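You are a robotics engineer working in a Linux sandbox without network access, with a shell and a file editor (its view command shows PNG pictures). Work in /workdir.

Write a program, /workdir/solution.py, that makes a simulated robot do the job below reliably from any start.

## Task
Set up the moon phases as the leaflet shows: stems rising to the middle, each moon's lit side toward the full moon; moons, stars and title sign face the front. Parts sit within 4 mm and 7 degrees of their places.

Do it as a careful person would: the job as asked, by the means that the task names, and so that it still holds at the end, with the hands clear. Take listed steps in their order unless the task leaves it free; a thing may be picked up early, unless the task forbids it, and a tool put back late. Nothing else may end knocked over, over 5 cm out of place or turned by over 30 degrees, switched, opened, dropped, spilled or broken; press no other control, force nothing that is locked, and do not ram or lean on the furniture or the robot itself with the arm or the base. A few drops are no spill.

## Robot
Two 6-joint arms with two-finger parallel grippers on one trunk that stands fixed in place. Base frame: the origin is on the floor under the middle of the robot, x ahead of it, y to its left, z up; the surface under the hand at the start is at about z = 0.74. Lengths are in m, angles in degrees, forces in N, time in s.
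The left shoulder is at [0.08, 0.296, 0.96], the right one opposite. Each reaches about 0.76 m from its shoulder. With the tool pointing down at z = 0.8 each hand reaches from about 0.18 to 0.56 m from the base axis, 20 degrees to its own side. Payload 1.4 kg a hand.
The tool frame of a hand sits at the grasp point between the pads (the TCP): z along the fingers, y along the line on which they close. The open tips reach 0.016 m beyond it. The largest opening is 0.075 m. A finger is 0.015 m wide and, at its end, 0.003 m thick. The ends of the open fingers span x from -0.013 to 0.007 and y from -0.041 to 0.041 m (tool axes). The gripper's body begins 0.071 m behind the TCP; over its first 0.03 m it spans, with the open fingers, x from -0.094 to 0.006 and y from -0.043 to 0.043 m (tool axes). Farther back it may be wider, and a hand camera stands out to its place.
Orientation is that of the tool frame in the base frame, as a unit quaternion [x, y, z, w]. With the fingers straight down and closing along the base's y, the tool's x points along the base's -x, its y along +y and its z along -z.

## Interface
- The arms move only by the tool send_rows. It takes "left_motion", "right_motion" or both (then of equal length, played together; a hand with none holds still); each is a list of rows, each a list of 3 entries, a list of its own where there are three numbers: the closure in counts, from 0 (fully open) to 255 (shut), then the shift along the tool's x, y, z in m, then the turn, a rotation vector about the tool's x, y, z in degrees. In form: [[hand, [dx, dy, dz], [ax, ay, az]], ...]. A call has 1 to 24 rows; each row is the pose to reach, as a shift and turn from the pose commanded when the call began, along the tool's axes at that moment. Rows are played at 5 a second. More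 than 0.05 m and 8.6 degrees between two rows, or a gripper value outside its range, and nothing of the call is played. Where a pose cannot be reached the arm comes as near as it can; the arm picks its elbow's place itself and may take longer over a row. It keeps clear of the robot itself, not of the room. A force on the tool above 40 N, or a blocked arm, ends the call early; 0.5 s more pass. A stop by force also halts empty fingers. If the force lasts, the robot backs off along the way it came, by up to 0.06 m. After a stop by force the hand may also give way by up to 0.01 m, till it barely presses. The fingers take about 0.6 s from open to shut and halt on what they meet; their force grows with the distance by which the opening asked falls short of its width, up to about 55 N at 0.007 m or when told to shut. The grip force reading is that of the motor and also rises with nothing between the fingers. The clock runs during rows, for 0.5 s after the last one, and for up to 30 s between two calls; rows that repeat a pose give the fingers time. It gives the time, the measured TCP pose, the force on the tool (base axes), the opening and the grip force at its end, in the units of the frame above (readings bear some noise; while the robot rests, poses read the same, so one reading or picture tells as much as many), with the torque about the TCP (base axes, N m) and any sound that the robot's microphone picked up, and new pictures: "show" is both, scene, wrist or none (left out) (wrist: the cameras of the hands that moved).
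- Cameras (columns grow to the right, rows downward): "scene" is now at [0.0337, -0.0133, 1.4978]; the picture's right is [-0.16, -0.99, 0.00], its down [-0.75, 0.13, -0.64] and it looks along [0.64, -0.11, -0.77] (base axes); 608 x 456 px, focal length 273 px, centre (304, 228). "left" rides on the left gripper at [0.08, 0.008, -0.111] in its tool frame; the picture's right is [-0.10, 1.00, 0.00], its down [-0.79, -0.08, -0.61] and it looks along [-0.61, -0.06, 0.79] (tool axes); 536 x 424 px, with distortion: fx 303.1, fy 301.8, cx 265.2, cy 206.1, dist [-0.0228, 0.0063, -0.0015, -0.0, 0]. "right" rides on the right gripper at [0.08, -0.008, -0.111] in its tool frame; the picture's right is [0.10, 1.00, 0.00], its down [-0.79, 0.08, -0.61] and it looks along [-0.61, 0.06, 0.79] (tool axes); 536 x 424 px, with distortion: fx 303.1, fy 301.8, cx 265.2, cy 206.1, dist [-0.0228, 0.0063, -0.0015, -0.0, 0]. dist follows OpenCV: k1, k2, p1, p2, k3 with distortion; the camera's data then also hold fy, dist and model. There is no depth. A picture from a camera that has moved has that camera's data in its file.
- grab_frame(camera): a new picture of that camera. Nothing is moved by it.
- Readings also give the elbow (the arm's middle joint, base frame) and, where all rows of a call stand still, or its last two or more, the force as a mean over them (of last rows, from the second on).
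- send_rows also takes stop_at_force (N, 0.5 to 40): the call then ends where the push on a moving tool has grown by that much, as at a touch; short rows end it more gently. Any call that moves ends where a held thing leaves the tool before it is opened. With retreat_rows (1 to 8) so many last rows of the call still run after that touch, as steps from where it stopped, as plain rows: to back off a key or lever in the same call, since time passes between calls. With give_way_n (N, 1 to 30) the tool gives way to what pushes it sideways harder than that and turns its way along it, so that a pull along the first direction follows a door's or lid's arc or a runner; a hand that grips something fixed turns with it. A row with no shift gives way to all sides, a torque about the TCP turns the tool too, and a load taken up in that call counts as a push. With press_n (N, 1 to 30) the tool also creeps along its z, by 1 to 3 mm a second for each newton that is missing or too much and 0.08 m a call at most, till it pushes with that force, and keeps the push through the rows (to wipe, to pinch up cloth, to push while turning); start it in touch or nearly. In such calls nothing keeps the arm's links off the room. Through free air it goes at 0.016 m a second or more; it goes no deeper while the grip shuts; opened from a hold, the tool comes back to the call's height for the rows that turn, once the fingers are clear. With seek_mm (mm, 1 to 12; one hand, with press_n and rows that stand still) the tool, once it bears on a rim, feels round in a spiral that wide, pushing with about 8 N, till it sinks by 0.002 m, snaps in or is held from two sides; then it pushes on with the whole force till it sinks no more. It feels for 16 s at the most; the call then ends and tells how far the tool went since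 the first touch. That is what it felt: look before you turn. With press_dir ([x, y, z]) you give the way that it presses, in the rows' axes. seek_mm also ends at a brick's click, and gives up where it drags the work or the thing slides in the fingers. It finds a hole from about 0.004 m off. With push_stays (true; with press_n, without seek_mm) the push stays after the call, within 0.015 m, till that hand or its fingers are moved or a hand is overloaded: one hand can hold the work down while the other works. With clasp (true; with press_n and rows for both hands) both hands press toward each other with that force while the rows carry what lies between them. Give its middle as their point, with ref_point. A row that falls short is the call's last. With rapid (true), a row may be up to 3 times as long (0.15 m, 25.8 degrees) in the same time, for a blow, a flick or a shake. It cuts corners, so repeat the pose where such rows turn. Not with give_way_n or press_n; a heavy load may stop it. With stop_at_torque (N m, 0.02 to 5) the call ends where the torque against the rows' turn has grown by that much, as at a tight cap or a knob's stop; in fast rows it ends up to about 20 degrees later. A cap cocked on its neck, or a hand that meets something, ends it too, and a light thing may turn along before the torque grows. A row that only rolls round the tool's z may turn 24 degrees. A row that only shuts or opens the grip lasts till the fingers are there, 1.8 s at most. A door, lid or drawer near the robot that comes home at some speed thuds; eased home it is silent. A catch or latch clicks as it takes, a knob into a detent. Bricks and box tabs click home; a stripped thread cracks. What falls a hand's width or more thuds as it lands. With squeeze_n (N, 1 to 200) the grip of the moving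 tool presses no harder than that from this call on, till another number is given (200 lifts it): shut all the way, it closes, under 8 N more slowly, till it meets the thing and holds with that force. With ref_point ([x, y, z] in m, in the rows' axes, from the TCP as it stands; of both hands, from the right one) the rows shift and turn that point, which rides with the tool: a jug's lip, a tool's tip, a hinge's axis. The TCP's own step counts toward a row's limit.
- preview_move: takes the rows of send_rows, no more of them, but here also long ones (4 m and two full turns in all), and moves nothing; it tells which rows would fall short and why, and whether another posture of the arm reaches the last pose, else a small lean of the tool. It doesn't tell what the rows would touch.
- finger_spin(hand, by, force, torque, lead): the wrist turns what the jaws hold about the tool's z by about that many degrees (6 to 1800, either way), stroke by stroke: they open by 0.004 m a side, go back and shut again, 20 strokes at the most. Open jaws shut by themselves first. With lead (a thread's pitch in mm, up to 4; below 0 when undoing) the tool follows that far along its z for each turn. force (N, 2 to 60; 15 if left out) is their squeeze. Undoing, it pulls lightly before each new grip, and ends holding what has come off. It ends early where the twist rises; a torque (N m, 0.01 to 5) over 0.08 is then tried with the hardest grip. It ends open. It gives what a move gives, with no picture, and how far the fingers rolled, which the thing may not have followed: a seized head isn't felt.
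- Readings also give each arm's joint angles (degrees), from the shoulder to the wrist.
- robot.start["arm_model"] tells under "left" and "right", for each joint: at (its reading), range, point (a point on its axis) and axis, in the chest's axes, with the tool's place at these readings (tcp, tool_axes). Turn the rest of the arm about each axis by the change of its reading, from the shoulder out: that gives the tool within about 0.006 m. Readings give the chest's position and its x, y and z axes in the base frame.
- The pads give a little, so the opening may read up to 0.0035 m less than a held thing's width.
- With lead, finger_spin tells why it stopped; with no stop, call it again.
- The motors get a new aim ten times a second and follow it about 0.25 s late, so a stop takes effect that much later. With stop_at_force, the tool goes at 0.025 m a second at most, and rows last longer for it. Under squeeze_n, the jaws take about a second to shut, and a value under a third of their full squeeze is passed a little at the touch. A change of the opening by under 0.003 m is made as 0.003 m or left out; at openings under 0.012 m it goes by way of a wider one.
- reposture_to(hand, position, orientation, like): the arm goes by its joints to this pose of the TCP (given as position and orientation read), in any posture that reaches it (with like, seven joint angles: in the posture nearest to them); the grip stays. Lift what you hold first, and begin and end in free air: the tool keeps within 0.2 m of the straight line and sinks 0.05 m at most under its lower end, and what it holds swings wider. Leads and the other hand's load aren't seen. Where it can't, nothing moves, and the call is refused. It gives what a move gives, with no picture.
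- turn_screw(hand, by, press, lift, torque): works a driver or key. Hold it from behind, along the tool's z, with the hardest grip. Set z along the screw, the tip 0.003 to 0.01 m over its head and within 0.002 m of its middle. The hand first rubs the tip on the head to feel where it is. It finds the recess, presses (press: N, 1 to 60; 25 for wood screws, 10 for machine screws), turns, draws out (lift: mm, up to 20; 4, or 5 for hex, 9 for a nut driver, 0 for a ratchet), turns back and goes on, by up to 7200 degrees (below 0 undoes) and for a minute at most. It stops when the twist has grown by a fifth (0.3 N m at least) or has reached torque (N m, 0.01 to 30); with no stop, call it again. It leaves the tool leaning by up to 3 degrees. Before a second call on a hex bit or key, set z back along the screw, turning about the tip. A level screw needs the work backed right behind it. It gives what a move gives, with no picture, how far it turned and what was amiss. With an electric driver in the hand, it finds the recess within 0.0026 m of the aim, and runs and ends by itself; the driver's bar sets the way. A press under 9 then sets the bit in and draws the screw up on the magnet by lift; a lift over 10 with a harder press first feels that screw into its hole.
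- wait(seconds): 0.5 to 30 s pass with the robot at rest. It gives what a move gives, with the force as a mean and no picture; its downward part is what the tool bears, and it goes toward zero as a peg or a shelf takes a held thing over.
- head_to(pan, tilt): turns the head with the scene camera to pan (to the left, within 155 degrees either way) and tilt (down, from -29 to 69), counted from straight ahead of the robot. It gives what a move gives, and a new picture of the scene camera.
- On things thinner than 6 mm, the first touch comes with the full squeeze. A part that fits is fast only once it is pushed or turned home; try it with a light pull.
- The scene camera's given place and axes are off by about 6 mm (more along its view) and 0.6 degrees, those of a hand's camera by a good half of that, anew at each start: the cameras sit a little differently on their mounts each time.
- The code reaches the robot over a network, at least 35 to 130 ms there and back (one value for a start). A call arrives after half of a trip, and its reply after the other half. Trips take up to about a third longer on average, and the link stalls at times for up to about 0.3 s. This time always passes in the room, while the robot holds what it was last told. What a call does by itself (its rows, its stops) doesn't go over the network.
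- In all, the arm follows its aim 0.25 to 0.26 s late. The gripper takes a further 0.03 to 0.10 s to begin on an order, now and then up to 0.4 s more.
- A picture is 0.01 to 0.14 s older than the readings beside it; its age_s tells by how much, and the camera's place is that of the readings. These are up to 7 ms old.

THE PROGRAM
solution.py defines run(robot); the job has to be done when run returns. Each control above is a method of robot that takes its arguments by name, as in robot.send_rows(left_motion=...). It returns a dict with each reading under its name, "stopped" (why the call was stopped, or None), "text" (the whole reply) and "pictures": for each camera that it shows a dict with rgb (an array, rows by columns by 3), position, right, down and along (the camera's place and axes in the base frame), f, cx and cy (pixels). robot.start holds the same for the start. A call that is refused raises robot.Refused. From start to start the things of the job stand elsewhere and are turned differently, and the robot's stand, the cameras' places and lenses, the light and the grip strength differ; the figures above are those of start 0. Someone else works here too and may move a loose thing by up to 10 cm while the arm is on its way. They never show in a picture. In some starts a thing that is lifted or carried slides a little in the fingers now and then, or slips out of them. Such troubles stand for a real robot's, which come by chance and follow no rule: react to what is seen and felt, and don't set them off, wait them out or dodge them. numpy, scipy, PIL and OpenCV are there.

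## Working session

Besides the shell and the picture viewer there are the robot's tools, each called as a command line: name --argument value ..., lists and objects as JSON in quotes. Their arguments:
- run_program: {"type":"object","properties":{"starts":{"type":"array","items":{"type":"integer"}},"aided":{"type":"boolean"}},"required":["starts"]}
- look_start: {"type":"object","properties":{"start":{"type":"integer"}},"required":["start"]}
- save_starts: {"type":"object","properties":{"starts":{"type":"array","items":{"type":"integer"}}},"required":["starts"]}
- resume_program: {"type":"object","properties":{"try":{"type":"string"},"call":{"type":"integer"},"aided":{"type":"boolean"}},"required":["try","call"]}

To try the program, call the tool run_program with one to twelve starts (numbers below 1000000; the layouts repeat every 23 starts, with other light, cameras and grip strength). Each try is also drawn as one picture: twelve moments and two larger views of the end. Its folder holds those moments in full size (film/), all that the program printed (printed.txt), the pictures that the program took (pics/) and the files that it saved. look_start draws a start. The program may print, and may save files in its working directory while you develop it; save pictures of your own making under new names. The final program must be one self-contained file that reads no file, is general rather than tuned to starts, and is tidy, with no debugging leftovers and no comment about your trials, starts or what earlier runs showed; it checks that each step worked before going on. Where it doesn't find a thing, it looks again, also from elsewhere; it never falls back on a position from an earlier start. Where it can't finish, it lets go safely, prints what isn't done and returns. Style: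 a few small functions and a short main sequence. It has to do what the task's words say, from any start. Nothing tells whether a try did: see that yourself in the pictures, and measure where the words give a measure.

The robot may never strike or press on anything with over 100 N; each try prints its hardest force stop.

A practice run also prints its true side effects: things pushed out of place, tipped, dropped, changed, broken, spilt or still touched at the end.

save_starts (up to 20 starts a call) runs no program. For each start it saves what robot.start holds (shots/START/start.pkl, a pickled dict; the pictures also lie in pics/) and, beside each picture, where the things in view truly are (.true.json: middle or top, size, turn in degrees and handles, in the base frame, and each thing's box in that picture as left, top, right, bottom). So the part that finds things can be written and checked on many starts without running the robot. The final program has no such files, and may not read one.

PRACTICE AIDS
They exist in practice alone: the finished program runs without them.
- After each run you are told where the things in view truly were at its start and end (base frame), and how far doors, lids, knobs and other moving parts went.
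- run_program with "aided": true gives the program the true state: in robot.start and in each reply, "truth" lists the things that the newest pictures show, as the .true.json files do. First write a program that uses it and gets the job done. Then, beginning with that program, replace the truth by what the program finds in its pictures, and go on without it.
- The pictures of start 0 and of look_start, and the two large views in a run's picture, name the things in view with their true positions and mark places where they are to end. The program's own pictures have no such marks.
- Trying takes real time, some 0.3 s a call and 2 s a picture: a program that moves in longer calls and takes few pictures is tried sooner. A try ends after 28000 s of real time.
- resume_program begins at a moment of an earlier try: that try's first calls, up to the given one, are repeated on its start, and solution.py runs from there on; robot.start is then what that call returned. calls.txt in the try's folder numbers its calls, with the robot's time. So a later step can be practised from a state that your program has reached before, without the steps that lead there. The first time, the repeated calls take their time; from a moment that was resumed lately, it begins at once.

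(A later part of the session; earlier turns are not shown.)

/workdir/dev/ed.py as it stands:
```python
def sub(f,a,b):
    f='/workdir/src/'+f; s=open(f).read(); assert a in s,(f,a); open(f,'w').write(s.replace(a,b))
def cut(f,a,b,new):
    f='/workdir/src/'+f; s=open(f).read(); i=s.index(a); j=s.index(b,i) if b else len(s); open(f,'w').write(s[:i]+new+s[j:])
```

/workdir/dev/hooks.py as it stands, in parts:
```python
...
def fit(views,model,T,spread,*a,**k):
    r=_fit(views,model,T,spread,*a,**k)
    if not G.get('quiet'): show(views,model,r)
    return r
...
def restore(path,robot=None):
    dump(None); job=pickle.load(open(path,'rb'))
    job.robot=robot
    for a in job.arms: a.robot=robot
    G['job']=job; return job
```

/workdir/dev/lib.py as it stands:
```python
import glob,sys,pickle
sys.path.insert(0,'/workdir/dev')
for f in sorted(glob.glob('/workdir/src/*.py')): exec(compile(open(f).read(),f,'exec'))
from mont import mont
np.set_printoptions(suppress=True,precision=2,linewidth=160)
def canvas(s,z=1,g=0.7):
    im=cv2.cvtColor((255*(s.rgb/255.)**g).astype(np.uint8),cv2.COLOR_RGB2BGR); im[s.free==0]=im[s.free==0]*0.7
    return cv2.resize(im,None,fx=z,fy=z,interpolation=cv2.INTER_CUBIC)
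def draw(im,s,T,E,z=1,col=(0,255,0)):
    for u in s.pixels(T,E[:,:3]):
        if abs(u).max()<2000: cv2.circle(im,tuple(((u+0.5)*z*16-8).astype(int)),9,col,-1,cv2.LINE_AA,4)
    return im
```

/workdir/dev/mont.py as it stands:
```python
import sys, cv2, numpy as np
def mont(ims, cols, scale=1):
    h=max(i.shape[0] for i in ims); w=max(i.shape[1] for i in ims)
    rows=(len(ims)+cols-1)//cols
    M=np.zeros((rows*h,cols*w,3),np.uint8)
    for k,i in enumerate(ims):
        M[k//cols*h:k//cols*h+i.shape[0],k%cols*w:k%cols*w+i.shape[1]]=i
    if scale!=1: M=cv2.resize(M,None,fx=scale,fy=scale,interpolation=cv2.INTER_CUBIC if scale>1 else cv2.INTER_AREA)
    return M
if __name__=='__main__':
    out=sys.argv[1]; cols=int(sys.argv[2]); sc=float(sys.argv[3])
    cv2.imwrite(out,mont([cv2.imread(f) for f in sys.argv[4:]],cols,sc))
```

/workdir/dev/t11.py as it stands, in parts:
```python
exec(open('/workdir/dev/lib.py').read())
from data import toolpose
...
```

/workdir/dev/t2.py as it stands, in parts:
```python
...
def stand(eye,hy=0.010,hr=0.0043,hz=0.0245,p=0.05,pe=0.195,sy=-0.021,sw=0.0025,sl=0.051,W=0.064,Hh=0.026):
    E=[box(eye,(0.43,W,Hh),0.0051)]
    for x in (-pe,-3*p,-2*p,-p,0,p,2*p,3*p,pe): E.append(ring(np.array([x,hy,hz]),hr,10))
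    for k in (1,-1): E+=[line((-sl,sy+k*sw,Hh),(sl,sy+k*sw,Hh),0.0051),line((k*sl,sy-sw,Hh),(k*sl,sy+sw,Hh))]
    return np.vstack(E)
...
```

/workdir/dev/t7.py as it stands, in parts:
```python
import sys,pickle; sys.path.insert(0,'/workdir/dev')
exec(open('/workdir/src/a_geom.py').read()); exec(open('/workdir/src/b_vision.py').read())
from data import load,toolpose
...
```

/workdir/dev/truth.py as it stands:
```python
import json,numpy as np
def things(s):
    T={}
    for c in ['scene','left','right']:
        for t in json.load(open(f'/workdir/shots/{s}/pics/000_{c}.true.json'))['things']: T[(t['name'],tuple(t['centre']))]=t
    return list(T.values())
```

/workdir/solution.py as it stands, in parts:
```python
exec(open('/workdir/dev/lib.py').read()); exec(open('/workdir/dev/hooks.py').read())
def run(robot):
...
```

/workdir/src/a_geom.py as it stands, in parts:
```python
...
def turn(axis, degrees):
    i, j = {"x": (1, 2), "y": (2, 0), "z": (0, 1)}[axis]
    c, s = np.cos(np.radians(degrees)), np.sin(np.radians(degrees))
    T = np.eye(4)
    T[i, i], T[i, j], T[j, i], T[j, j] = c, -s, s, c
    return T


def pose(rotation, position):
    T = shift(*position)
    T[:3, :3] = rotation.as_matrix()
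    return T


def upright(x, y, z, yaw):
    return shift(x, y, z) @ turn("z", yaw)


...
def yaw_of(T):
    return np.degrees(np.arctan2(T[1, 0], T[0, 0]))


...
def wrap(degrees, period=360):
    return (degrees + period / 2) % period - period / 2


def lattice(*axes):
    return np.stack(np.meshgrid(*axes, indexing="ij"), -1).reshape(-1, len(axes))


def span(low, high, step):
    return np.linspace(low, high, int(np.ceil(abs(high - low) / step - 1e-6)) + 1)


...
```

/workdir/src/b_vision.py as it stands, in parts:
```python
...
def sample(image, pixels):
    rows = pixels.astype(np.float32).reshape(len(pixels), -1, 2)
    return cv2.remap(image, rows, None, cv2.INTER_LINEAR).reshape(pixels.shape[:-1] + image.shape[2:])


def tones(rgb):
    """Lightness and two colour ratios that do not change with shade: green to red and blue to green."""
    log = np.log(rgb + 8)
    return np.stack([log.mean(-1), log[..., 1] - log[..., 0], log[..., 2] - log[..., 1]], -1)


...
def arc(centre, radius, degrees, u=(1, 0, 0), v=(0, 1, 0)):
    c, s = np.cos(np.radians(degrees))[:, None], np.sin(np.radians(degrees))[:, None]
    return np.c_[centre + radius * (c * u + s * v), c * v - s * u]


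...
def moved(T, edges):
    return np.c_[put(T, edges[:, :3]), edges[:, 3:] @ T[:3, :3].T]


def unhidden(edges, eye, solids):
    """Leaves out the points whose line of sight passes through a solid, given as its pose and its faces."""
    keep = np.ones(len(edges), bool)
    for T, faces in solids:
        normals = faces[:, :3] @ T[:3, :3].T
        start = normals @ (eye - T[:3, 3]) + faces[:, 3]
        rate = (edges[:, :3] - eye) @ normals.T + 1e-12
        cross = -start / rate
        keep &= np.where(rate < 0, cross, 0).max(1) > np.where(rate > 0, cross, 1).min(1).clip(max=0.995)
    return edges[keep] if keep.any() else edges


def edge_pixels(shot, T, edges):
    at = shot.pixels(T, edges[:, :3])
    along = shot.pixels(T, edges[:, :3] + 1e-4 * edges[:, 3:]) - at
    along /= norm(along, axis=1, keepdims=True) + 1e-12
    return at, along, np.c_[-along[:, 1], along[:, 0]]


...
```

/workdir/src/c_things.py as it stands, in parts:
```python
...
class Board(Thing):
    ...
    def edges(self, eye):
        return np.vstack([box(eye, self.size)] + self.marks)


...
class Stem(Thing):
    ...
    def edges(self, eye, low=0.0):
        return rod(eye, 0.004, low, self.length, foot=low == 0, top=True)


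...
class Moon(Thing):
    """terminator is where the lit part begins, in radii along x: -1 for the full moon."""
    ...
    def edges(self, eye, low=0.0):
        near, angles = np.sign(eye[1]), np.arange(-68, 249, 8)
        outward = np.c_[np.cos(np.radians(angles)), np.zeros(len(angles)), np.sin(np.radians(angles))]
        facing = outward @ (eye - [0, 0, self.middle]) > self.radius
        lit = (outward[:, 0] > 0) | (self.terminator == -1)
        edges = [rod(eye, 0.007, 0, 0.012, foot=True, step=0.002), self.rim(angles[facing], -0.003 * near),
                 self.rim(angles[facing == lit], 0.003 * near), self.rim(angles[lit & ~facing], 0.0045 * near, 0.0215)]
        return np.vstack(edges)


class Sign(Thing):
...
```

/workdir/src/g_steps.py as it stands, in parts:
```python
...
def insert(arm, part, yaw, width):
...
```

View /workdir/v/a.png

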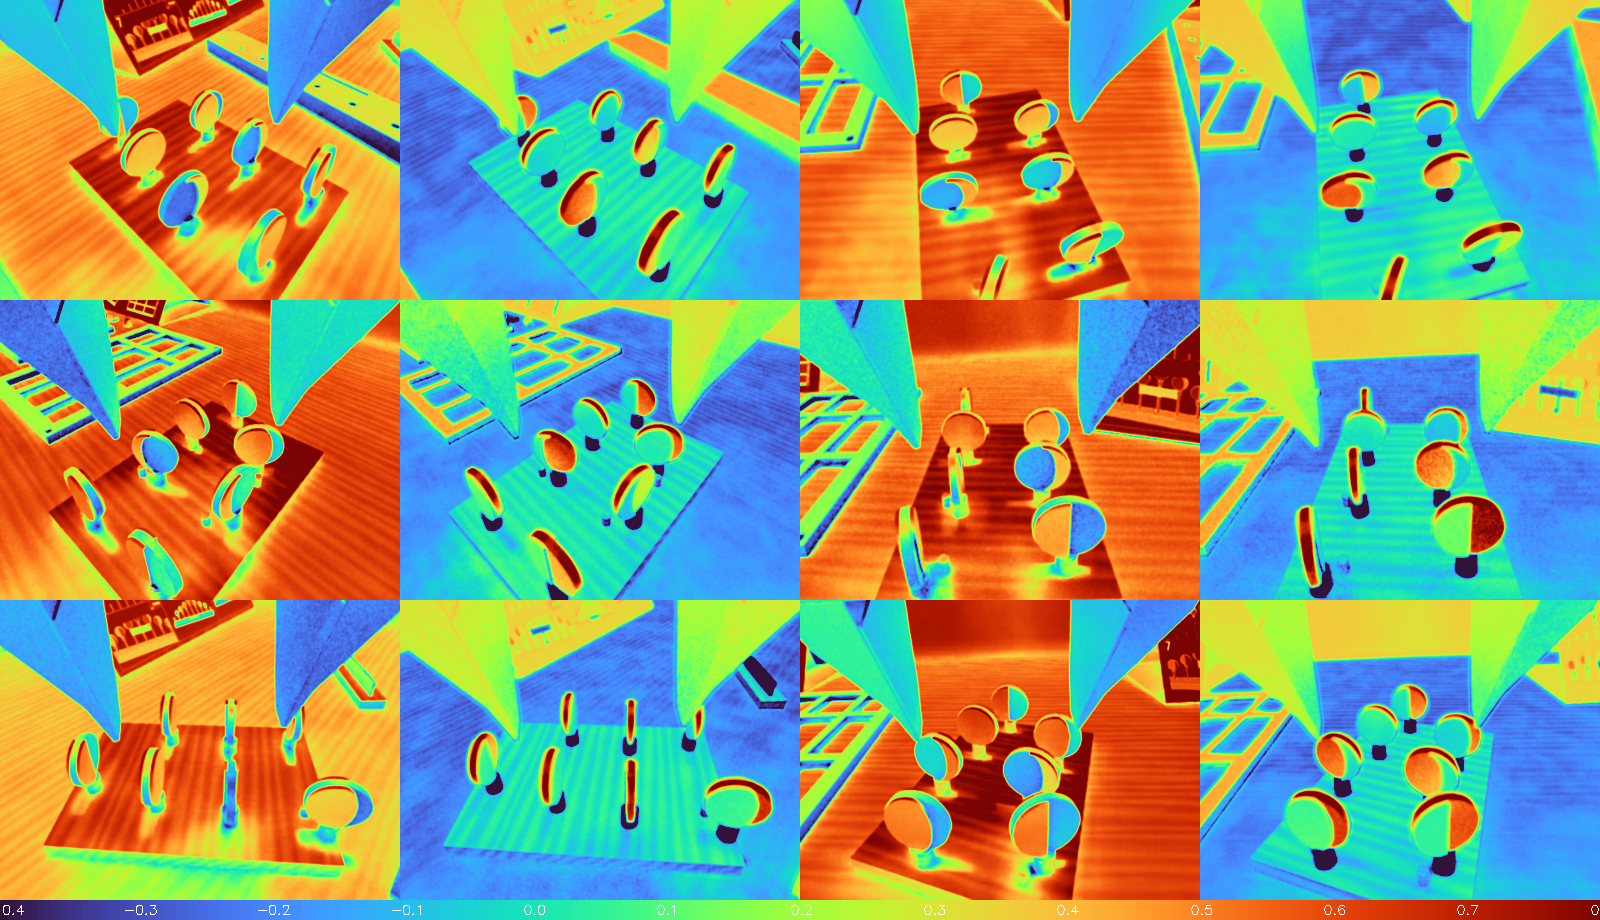

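```bash
cd /workdir; cat > src/d_tmoons.py <<'EOF'


# ---------------------------------------------------------------- telling the moons apart

def blueness(shot):
    return np.log((shot.rgb[..., 2] + 8) / (shot.rgb[..., 0] + 8))


def colour_cast(shot, rack):
    """The blueness of a rack's wood, against which this camera's colours are judged."""
    pixels = shot.pixels(rack.pose, rack.points)[:, None]
    return np.median(sample(blueness(shot), pixels)[sample(shot.free, pixels) > 0])


def colour_maps(shot, cast):
    """How much each pixel looks like a moon's rim, like its dark part and like brass."""
    blue = blueness(shot) - cast
    maps = np.dstack([(blue - 0.3) / 0.25, (blue - 0.12) / 0.16, (-blue - 0.3) / 0.2])
    return (np.clip(maps, 0, 1) * shot.free[..., None]).astype(np.float32)


def standing_moons(views, maps, spots, count):
    """The poses, among the spots and all yaws, at which rims and sockets of standing moons are seen best."""
    socket = spots[:, None] + lattice([0], [0], (0.001, 0.005, 0.009))
    brass = np.array([sample(image[..., 2], shot.pixels(np.eye(4), socket)).mean(1) for shot, image in zip(views, maps)])
    likely = np.argsort(-brass.sum(0))[:1500]
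    spots, brass = spots[likely], brass.mean(0)[likely]
    yaws, scores = np.arange(-180, 0, 10), []
    for yaw in yaws:
        outward, total = put(turn("z", yaw), arc(np.zeros(3), 1, np.arange(0, 181, 15), v=(0, 0, 1))[:, :3]), 0
        rim = spots[:, None] + [0, 0, Moon.middle] + Moon.radius * outward
        for shot, image in zip(views, maps):
            sight = shot.camera[:3, 3] - rim
            facing = np.clip((sight * outward).sum(2) / norm(sight, axis=2), 0, 1)
            total += (sample(image[..., 0], shot.pixels(np.eye(4), rim)) * facing).sum(1) / facing.sum(1)
        scores.append(total / len(views) * (0.5 + 0.5 * brass))
    scores, found = np.array(scores), []
    for _ in range(count):
        k, i = np.unravel_index(scores.argmax(), scores.shape)
        found.append((upright(*spots[i], yaws[k]), scores[k, i]))
        scores[:, norm(spots - spots[i], axis=1) < 0.024] = 0
    return found


DISC = np.array([p for p in lattice(span(-0.019, 0.019, 0.0025), [0], span(-0.015, 0.015, 0.005)) if norm(p) < 0.0195])


def phase_misfit(moon, T, others, views, maps):
    """The share of a moon's face whose colour would be wrong if this moon stood at T."""
    wrong = seen = 1e-6
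    for shot, image in zip(views, maps):
        eye = shot.eye(T)
        face = np.c_[DISC + [0, 0.004 * np.sign(eye[1]), Moon.middle], DISC]
        face = unhidden(face, eye, [(inv(T) @ M, moon.cores[0]) for M in others])
        pixels = shot.pixels(T, face[:, :3])[:, None]
        dark = face[:, 3] < moon.terminator * np.sqrt(Moon.radius ** 2 - face[:, 5] ** 2)
        weight = sample(shot.free, pixels)[:, 0] * (eye[1] / norm(eye)) ** 4
        wrong += weight @ abs(sample(image[..., 1], pixels)[:, 0] - dark)
        seen += weight.sum()
    return wrong / seen


def name_moons(kit, moons, views, cast):
    """Finds the moons that stand on their rack and tells each one's phase and lit side."""
    rack = kit.moon_rack
    maps = [colour_maps(shot, cast) for shot in views]
    spots = put(rack.pose, lattice(span(-0.075, 0.075, 0.0025), span(-0.11, 0.11, 0.0025), rack.size[2:]))
    found = standing_moons(views, maps, spots, len(moons))
    poses = [T for T, _ in found]
    misfit = np.array([[[phase_misfit(moon, T @ turn("z", flip), [M for M in poses if M is not T], views, maps)
                         for flip in (0, 180)] for T in poses] for moon in moons])
    twist = np.array([[[abs(wrap(yaw_of(T) + flip - yaw_of(kit.stand.pose @ moon.place))) / 180
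                        for flip in (0, 180)] for T in poses] for moon in moons])
    cost = misfit + 0.01 * twist
    for i, j in zip(*linear_sum_assignment(cost.min(2))):
        moon, T = moons[i], poses[j] @ turn("z", 180 * cost[i, j].argmin())
        seen, quality = fit(views, moon.edges, T, [0.003, 0.003, 0.001, 0.3, 0.3, 8], (5, 3, 2, 2))
        moon.on, moon.local = rack, inv(rack.pose) @ upright(*seen[:2, 3], T[2, 3], yaw_of(seen))
        moon.dev = found[j][1], np.sort(np.unique(misfit[:, j].round(3)))[:2], quality
EOF
cat > dev/t12.py <<'EOF'
exec(open('/workdir/dev/lib.py').read()); exec(open('/workdir/dev/hooks.py').read())
from truth import things
import time
ims=[]
for r in ('012_start5','014_start7','014_start9','014_start17','014_start16','012_start13'):
    job=restore(f'/workdir/runs/{r}/dbg/end.pkl'); old=job.kit; kit=Kit()
    for a,b in zip(kit.boards,old.boards): a.local=b.local
    t0=time.time(); name_moons(kit,kit.moons,job.views,colour_cast(job.views[1],kit.moon_rack)); print(r,round(time.time()-t0,1))
    tr=[t for t in things(int(r.split('start')[1])) if 'moon' in t['name']]
    for m in kit.moons:
        t=min(tr,key=lambda t:norm(np.array(t['centre'][:2])-m.pose[:2,3]))
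        print('  ',m.name==t['name'],m.name[:4],((m.pose[:2,3]-t['centre'][:2])*1000).round(1),round(wrap(yaw_of(m.pose)-t['yaw']),1),np.round(m.dev[0],2),m.dev[1],np.round(m.dev[2],2))
    if r in ('014_start17','012_start5'):
      for s in job.views[1:]:
        im=canvas(s,4,0.8)
        for m in kit.moons: draw(im,s,m.pose,m.edges(s.eye(m.pose)),4)
        ims.append(cv2.rotate(im[:800,550:1450],cv2.ROTATE_180))
cv2.imwrite('/workdir/v/a.png',mont(ims,2,0.9))
EOF
cd /tmp; python /workdir/dev/t12.py
```

```text
012_start5 0.4
   True full [-1.5  1. ] -0.4 0.67 [0.02 0.19] 0.88
   True gibb [-1.   0.4] 0.6 0.71 [0.15 0.22] 0.85
   True gibb [-1.1  0.7] -0.8 0.78 [0.18 0.25] 0.77
   True half [-1.5  1. ] 0.1 0.8 [0.13 0.34] 0.77
   True half [ 0.9 -5.3] -67.3 0.65 [0.2  0.22] 0.34
   True cres [-0.8  0.9] -1.4 0.87 [0.17 0.32] 0.87
   True cres [-1.3  0.8] -1.7 0.75 [0.18 0.35] 0.78
014_start7 0.4
   True full [ 3.9 -2.5] 1.3 0.8 [0.  0.2] 0.73
   True gibb [ 3.1 -2.9] 2.0 0.86 [0.1  0.11] 0.8
   True gibb [ 5.6 -1.1] 4.7 0.63 [0.06 0.14] 0.48
   True half [ 3.6 -3. ] 3.0 0.62 [0.06 0.23] 0.89
   True half [ 2.8 -1.1] 0.7 0.58 [0.19 0.21] 0.63
   True cres [ 3.7 -1.5] 0.8 0.82 [0.27 0.35] 0.59
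   True cres [ 3.8 -2.4] 5.6 0.79 [0.23 0.34] 0.62
014_start9 0.4
   True full [-1.9  0.8] 0.9 0.72 [0.11 0.26] 0.82
   True gibb [-1.1  0.7] 1.6 0.79 [0.1  0.11] 0.85
   True gibb [-1.9  0.7] -0.2 0.75 [0.1  0.23] 0.83
   True half [-1.4  0.7] 0.5 0.87 [0.13 0.34] 0.81
   True half [-1.6  0.5] -37.8 0.47 [0.28 0.35] 0.45
   True cres [-1.6  0.8] 1.4 0.9 [0.16 0.38] 0.9
   True cres [-1.1  0.9] 0.2 0.81 [0.19 0.29] 0.91
014_start17 0.4
   True full [-8.9  3.7] 1.2 0.69 [0.01 0.2 ] 0.86
   True gibb [-8.3  4. ] 2.8 0.69 [0.14 0.22] 0.85
   True gibb [-9.3  2.1] 0.3 0.68 [0.04 0.18] 0.89
   True half [-8.3  2.6] 2.1 0.81 [0.1  0.29] 0.8
   True half [-8.9  5. ] 13.8 0.46 [0.06 0.18] 0.49
   True cres [-8.6  2.6] 1.7 0.87 [0.12 0.23] 0.9
   True cres [-8.1  2.5] -0.1 0.79 [0.2  0.32] 0.78
014_start16 0.4
   True full [-8.2 -0.5] 179.7 0.79 [0.  0.2] 0.87
   True gibb [-8.   0.2] -0.1 0.81 [0.06 0.15] 0.84
   True gibb [-8.2 -0.2] 1.0 0.71 [0.1 0.1] 0.81
   True half [-7.4 -0.4] 104.2 0.6 [0.3  0.34] 0.34
   True half [-8.7 -0.2] -0.7 0.66 [0.19 0.33] 0.73
   True cres [-7.8 -0.4] 0.3 0.74 [0.06 0.28] 0.85
   True cres [-8.4 -0.2] -4.2 0.84 [0.07 0.28] 0.75
012_start13 0.4
   True full [3.8 1. ] 179.8 0.75 [0.  0.2] 0.87
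   True gibb [2.9 0.2] -0.3 0.62 [0.13 0.13] 0.89
   True gibb [3.2 1.3] 0.1 0.79 [0.06 0.15] 0.84
   True half [3.1 0.4] 0.2 0.44 [0.11 0.28] 0.76
   True half [3.2 0.8] 0.5 0.81 [0.06 0.29] 0.76
   True cres [3.3 1. ] -0.6 0.65 [0.2 0.4] 0.83
   True cres [3.3 0.8] -0.8 0.89 [0.08 0.31] 0.92
```

View /workdir/v/a.png

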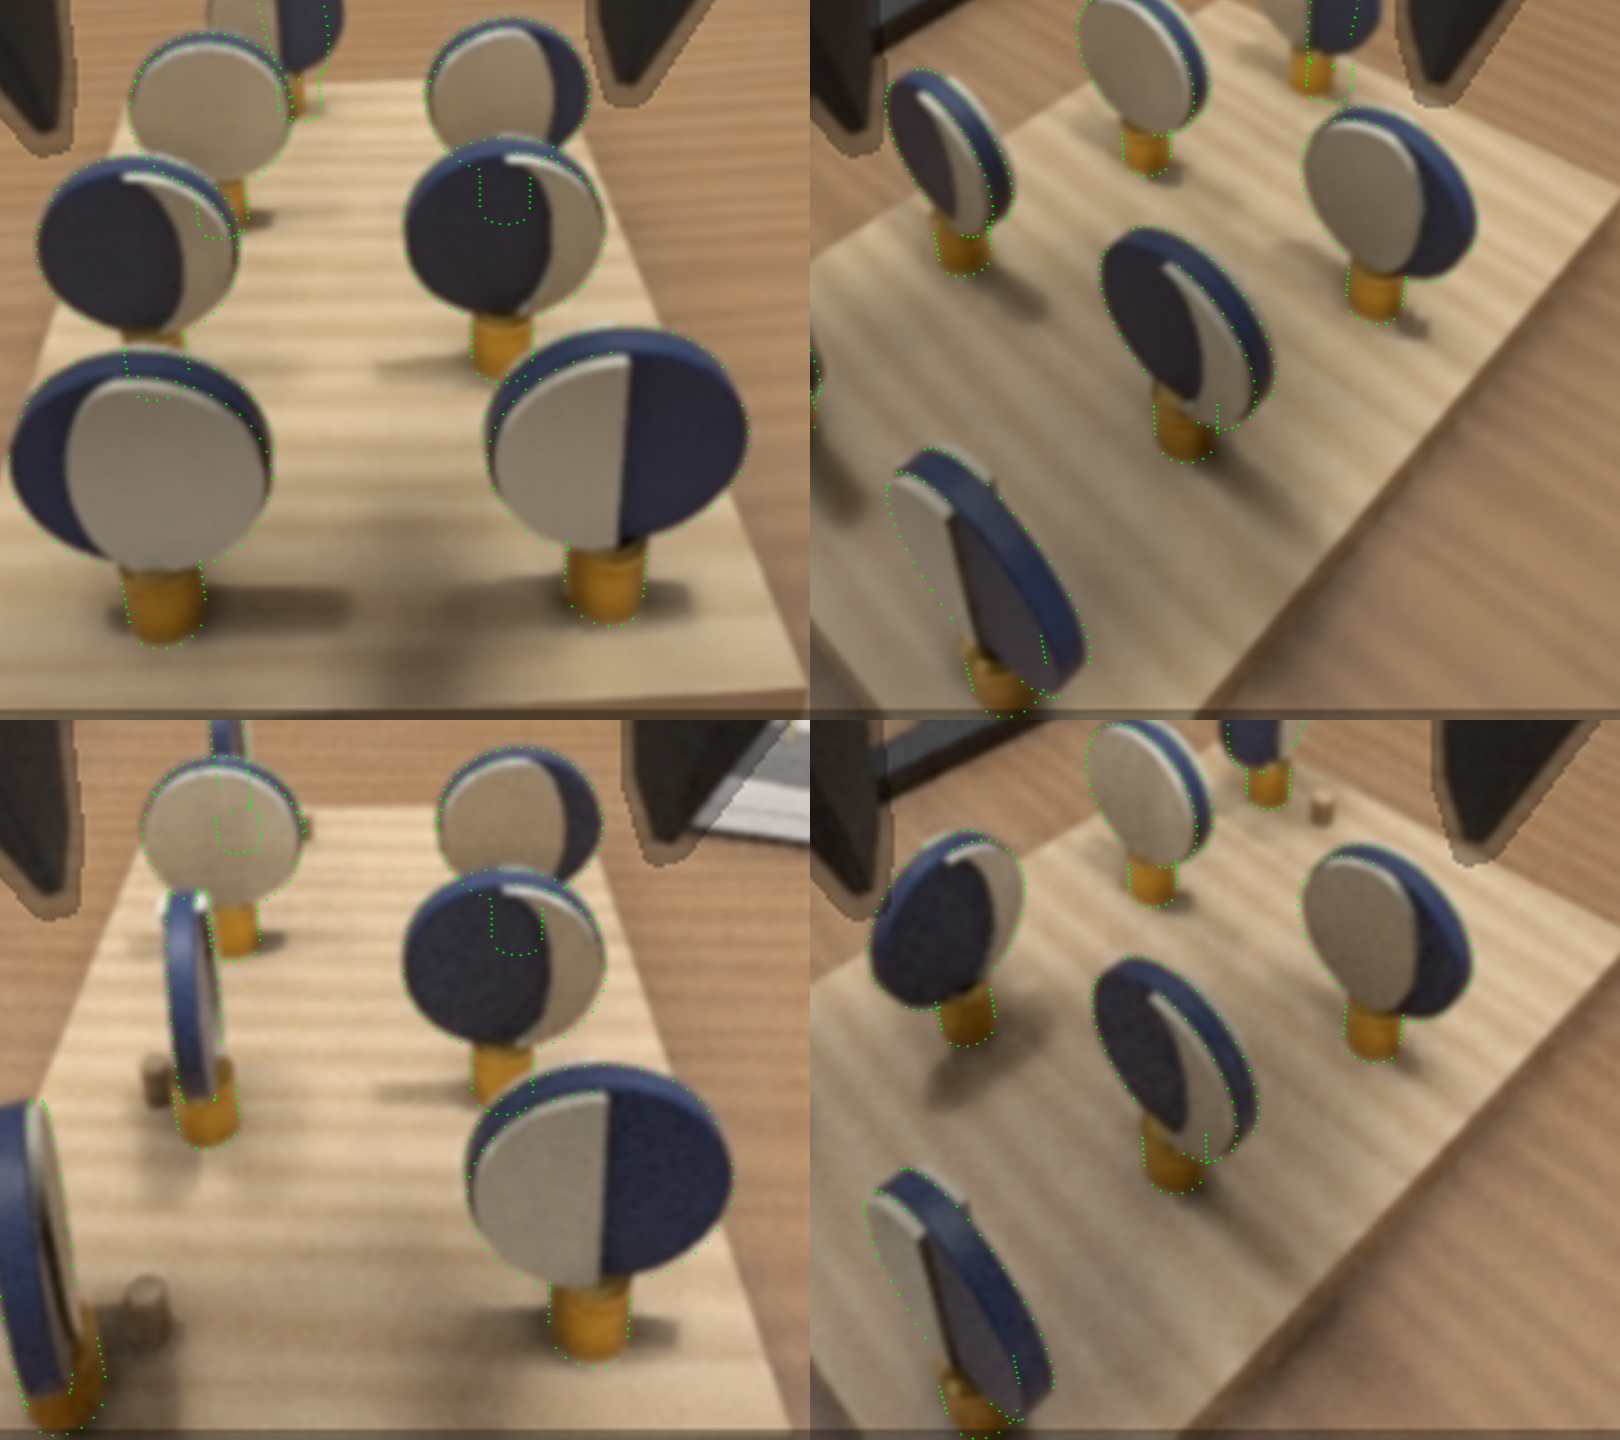

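```bash
cd /workdir; cat > src/d_tmoons.py <<'EOF'


# ---------------------------------------------------------------- telling the moons apart

def colour_maps(shot, rack):
    """How much each pixel looks like navy (-1 to 1) and like brass (0 to 1), judged against the rack's wood."""
    tone = tones(shot.rgb)
    pixels = shot.pixels(rack.pose, rack.points)[:, None]
    tone -= np.median(sample(tone, pixels)[sample(shot.free, pixels) > 0], 0)
    blue = tone[..., 1] + tone[..., 2]
    navy, brass = np.clip((blue - tone[..., 0] / 4 - 0.32) / 0.08, -1, 1), np.clip((-blue - 0.3) / 0.2, 0, 1)
    return np.dstack([navy, brass]).astype(np.float32) * shot.free[..., None]


def moon_skin():
    """Evenly spread points on a moon's rim and faces: position, normal, and x in parts of the half chord."""
    outward = arc(np.zeros(3), 1, np.arange(-20, 201, 10), v=(0, 0, 1))[:, :3]
    rim = [np.c_[Moon.radius * outward + [0, y, 0], outward, -np.ones(len(outward)) * 2] for y in (-0.0015, 0.0015)]
    disc = lattice(span(-0.0195, 0.0195, 0.003), [0], span(-0.018, 0.018, 0.004))
    disc = disc[norm(disc, axis=1) < 0.0205]
    chord = disc[:, 0] / np.sqrt(Moon.radius ** 2 - disc[:, 2] ** 2)
    faces = [np.c_[disc + [0, 0.004 * s, 0], np.tile([0, s, 0], (len(disc), 1)), chord] for s in (1, -1)]
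    return np.vstack(rim + faces) + [0, 0, Moon.middle, 0, 0, 0, 0]


SKIN = moon_skin()


def navy_votes(views, maps, spots, yaw, skin, others=()):
    """For moons at the spots, how much navy the pictures show at each point of the skin."""
    votes, turned = 0, moved(turn("z", yaw), skin[:, :6])
    points = spots[:, None] + turned[:, :3]
    for shot, image in zip(views, maps):
        sight = shot.camera[:3, 3] - points
        weight = np.clip((sight * turned[:, 3:]).sum(2) / norm(sight, axis=2), 0, 1)
        weight *= in_sight(points.mean(0), shot.camera[:3, 3], others)
        votes += weight * sample(image[..., 0], shot.pixels(np.eye(4), points))
    return votes


def moon_spots(views, maps, spots, count):
    """The poses, among the spots and all yaws, at which rims and sockets of standing moons are seen best."""
    socket = spots[:, None] + lattice([0], [0], (0.001, 0.005, 0.009))
    brass = sum(sample(image[..., 1], shot.pixels(np.eye(4), socket)).mean(1) for shot, image in zip(views, maps))
    likely = np.argsort(-brass)[:1200]
    spots, yaws, rim = spots[likely], np.arange(0, 180, 12), SKIN[SKIN[:, 6] < -1][::2]
    scores = np.array([4 * navy_votes(views, maps, spots, yaw, rim).mean(1) + brass[likely] for yaw in yaws])
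    found = []
    for _ in range(count):
        k, i = np.unravel_index(scores.argmax(), scores.shape)
        found.append(upright(*spots[i], yaws[k]))
        scores[:, norm(spots - spots[i], axis=1) < 0.024] = -9
    return found


def phase_fits(views, maps, T, others, moons):
    """For each of the moons, the pose near T in which its dark part explains the most navy, and how much."""
    spots, yaws = T[:3, 3] + lattice(*[span(-0.006, 0.006, 0.002)] * 2, [0]), np.arange(0, 360, 10)
    votes = np.array([navy_votes(views, maps, spots, yaw, SKIN, others) for yaw in yaws])
    fits = []
    for moon in moons:
        scores = votes @ (SKIN[:, 6] < moon.terminator)
        k, i = np.unravel_index(scores.argmax(), scores.shape)
        fits.append((scores[k, i], upright(*spots[i], yaws[k])))
    return fits


def name_moons(kit, moons, views):
    """Finds the moons that stand on their rack and tells each one's phase and lit side."""
    rack = kit.moon_rack
    maps = [colour_maps(shot, rack) for shot in views]
    spots = put(rack.pose, lattice(span(-0.075, 0.075, 0.0025), span(-0.11, 0.11, 0.0025), rack.size[2:]))
    poses = moon_spots(views, maps, spots, len(moons))
    cores = [(T, moons[0].cores[0]) for T in poses]
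    fits = [phase_fits(views, maps, T, cores[:j] + cores[j + 1:], moons) for j, T in enumerate(poses)]
    merit = np.array([[score - abs(wrap(yaw_of(T) - yaw_of(kit.stand.pose @ moon.place))) / 1000
                       for moon, (score, T) in zip(moons, row)] for row in fits])
    for j, i in zip(*linear_sum_assignment(-merit)):
        moon, T = moons[i], fits[j][i][1]
        others = [(inv(T) @ M, faces) for M, faces in cores[:j] + cores[j + 1:]]
        seen, quality = fit(views, lambda eye: unhidden(moon.edges(eye), eye, others), T,
                            [0.003, 0.003, 0.001, 0.3, 0.3, 8], (5, 3, 2, 2))
        moon.on, moon.local = rack, inv(rack.pose) @ upright(*seen[:2, 3], T[2, 3], yaw_of(seen))
        moon.dev = 0, merit[j][[0, 1, 3, 5]].round(), quality
EOF
cat > /tmp/e.py <<'EOF'
import sys; sys.path.insert(0,'/workdir/dev')
from ed import *
cut('b_vision.py','def unhidden','def edge_pixels','''def in_sight(points, eye, solids):
    """Which points have no solid, given as its pose and its faces, in their line of sight."""
    keep = np.ones(len(points), bool)
    for T, faces in solids:
        normals = faces[:, :3] @ T[:3, :3].T
        start = normals @ (eye - T[:3, 3]) + faces[:, 3]
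        rate = (points - eye) @ normals.T + 1e-12
        cross = -start / rate
        keep &= np.where(rate < 0, cross, 0).max(1) > np.where(rate > 0, cross, 1).min(1).clip(max=0.995)
    return keep


def unhidden(edges, eye, solids):
    keep = in_sight(edges[:, :3], eye, solids)
    return edges[keep] if keep.any() else edges


''')
sub('c_things.py','''self.rim(angles[lit & ~facing], 0.0045 * near, 0.0215)]
        return np.vstack(edges)''','''self.rim(angles[lit & ~facing], 0.0045 * near, 0.0215)]
        if self.terminator > -1 and abs(eye[1]) > 0.15 * norm(eye):
            edges.append(self.rim(span(-60, 60, 10), 0.0045 * near, 0.0215) * [self.terminator, 1, 1, self.terminator, 1, 1])
        return unhidden(np.vstack(edges), eye, [(np.eye(4), faces) for faces in self.cores])''')
EOF
python /tmp/e.py; sed -i 's/,colour_cast(job.views\[1\],kit.moon_rack))/)/' dev/t12.py; cd /tmp; python /workdir/dev/t12.py
```

```text
012_start5 1.6
   True full [-1.5  1. ] -0.5 0 [ 28. -16. -61. -86.] 0.92
   True gibb [-1.   0.4] 0.8 0 [ 32.  60.   2. -44.] 0.89
   True gibb [-1.1  0.8] -0.7 0 [48. 55. 27. -6.] 0.77
   True half [-0.3  0.2] 2.9 0 [ 38.  70. 111.  83.] 0.84
   True half [-1.7  1. ] -0.0 0 [47. 64. 89. 56.] 0.82
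   True cres [-1.1  1. ] -2.3 0 [ 40.  69. 116. 134.] 0.82
   True cres [-0.7  1.1] -2.0 0 [ 42.  72. 123. 143.] 0.87
014_start7 1.6
   True full [ 3.9 -2.4] 1.3 0 [ 28. -15. -64. -89.] 0.73
   True gibb [ 3.1 -3. ] 1.7 0 [ 38.  41. -15. -60.] 0.79
   True gibb [ 3.5 -1.2] 0.6 0 [ 37.  50.  21. -17.] 0.55
   True half [ 3.8 -3. ] 3.6 0 [26. 52. 80. 38.] 0.84
   True half [ 3.8 -3.4] 1.1 0 [48. 54. 57. 36.] 0.56
   True cres [ 4.1 -2. ] 0.6 0 [ 40.  48.  86. 103.] 0.61
   True cres [ 3.  -2.4] 0.7 0 [ 45.  59.  97. 112.] 0.67
014_start9 1.6
   True full [-1.8  0.7] -179.5 0 [ 31.  -9. -50. -74.] 0.91
   True gibb [-0.9  0.6] 1.9 0 [ 37.  46.   9. -36.] 0.86
   True gibb [-1.9  0.8] -0.1 0 [51. 62. 29. -5.] 0.81
   True half [-1.  1.] 0.6 0 [ 35.  65. 108.  72.] 0.92
   True half [-1.5  0.7] 0.4 0 [51. 62. 80. 48.] 0.87
   True cres [-1.6  0.8] 1.7 0 [ 42.  70. 121. 140.] 0.93
   True cres [-0.7  0.8] 0.2 0 [45. 50. 73. 82.] 0.9
014_start17 1.5
   True full [-8.9  3.7] -179.3 0 [ 25. -22. -55. -78.] 0.88
   True gibb [-8.4  3.8] 2.7 0 [ 33.  48.  -7. -45.] 0.87
   True gibb [-9.5  2.1] 0.1 0 [47. 66. 32. -5.] 0.82
   True half [-8.3  2.6] 2.0 0 [51. 59. 78. 45.] 0.85
   True half [-8.5  5.1] 2.9 0 [28. 38. 48. 42.] 0.82
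   True cres [-8.9  2.4] 1.3 0 [ 49.  72. 105. 119.] 0.87
   True cres [-8.1  2.6] -0.5 0 [ 44.  71. 116. 138.] 0.76
014_start16 1.6
   True full [-8.2 -0.5] 179.6 0 [ 35.  -5. -52. -85.] 0.88
   True gibb [-8.   0.2] -0.1 0 [ 47.  65.  25. -19.] 0.83
   True gibb [-7.9 -0.5] 1.2 0 [ 32.  35.  -2. -46.] 0.81
   True half [-7.7 -0.4] 1.5 0 [ 26.  63. 101.  44.] 0.92
   True half [-8.5  0.3] 1.1 0 [35. 48. 52. 33.] 0.57
   True cres [-8.3  0. ] -4.6 0 [ 43.  71. 107. 118.] 0.73
   True cres [-7.9 -0.3] 0.1 0 [ 44.  71. 107. 131.] 0.83
012_start13 1.6
   True full [3.8 1. ] 179.8 0 [ 32. -12. -58. -84.] 0.89
   True gibb [2.9 0.1] 1.3 0 [ 32.  49.  -8. -41.] 0.9
   True gibb [3.1 1.1] -0.0 0 [51. 61. 33.  1.] 0.83
   True half [3.3 0.2] 3.2 0 [25. 52. 92. 38.] 0.89
   True half [3.1 0.8] 0.2 0 [51. 61. 83. 52.] 0.83
   True cres [3.3 1.1] -0.8 0 [ 41.  65. 109. 126.] 0.9
   True cres [3.4 0.9] -1.1 0 [ 42.  58.  92. 113.] 0.93
```

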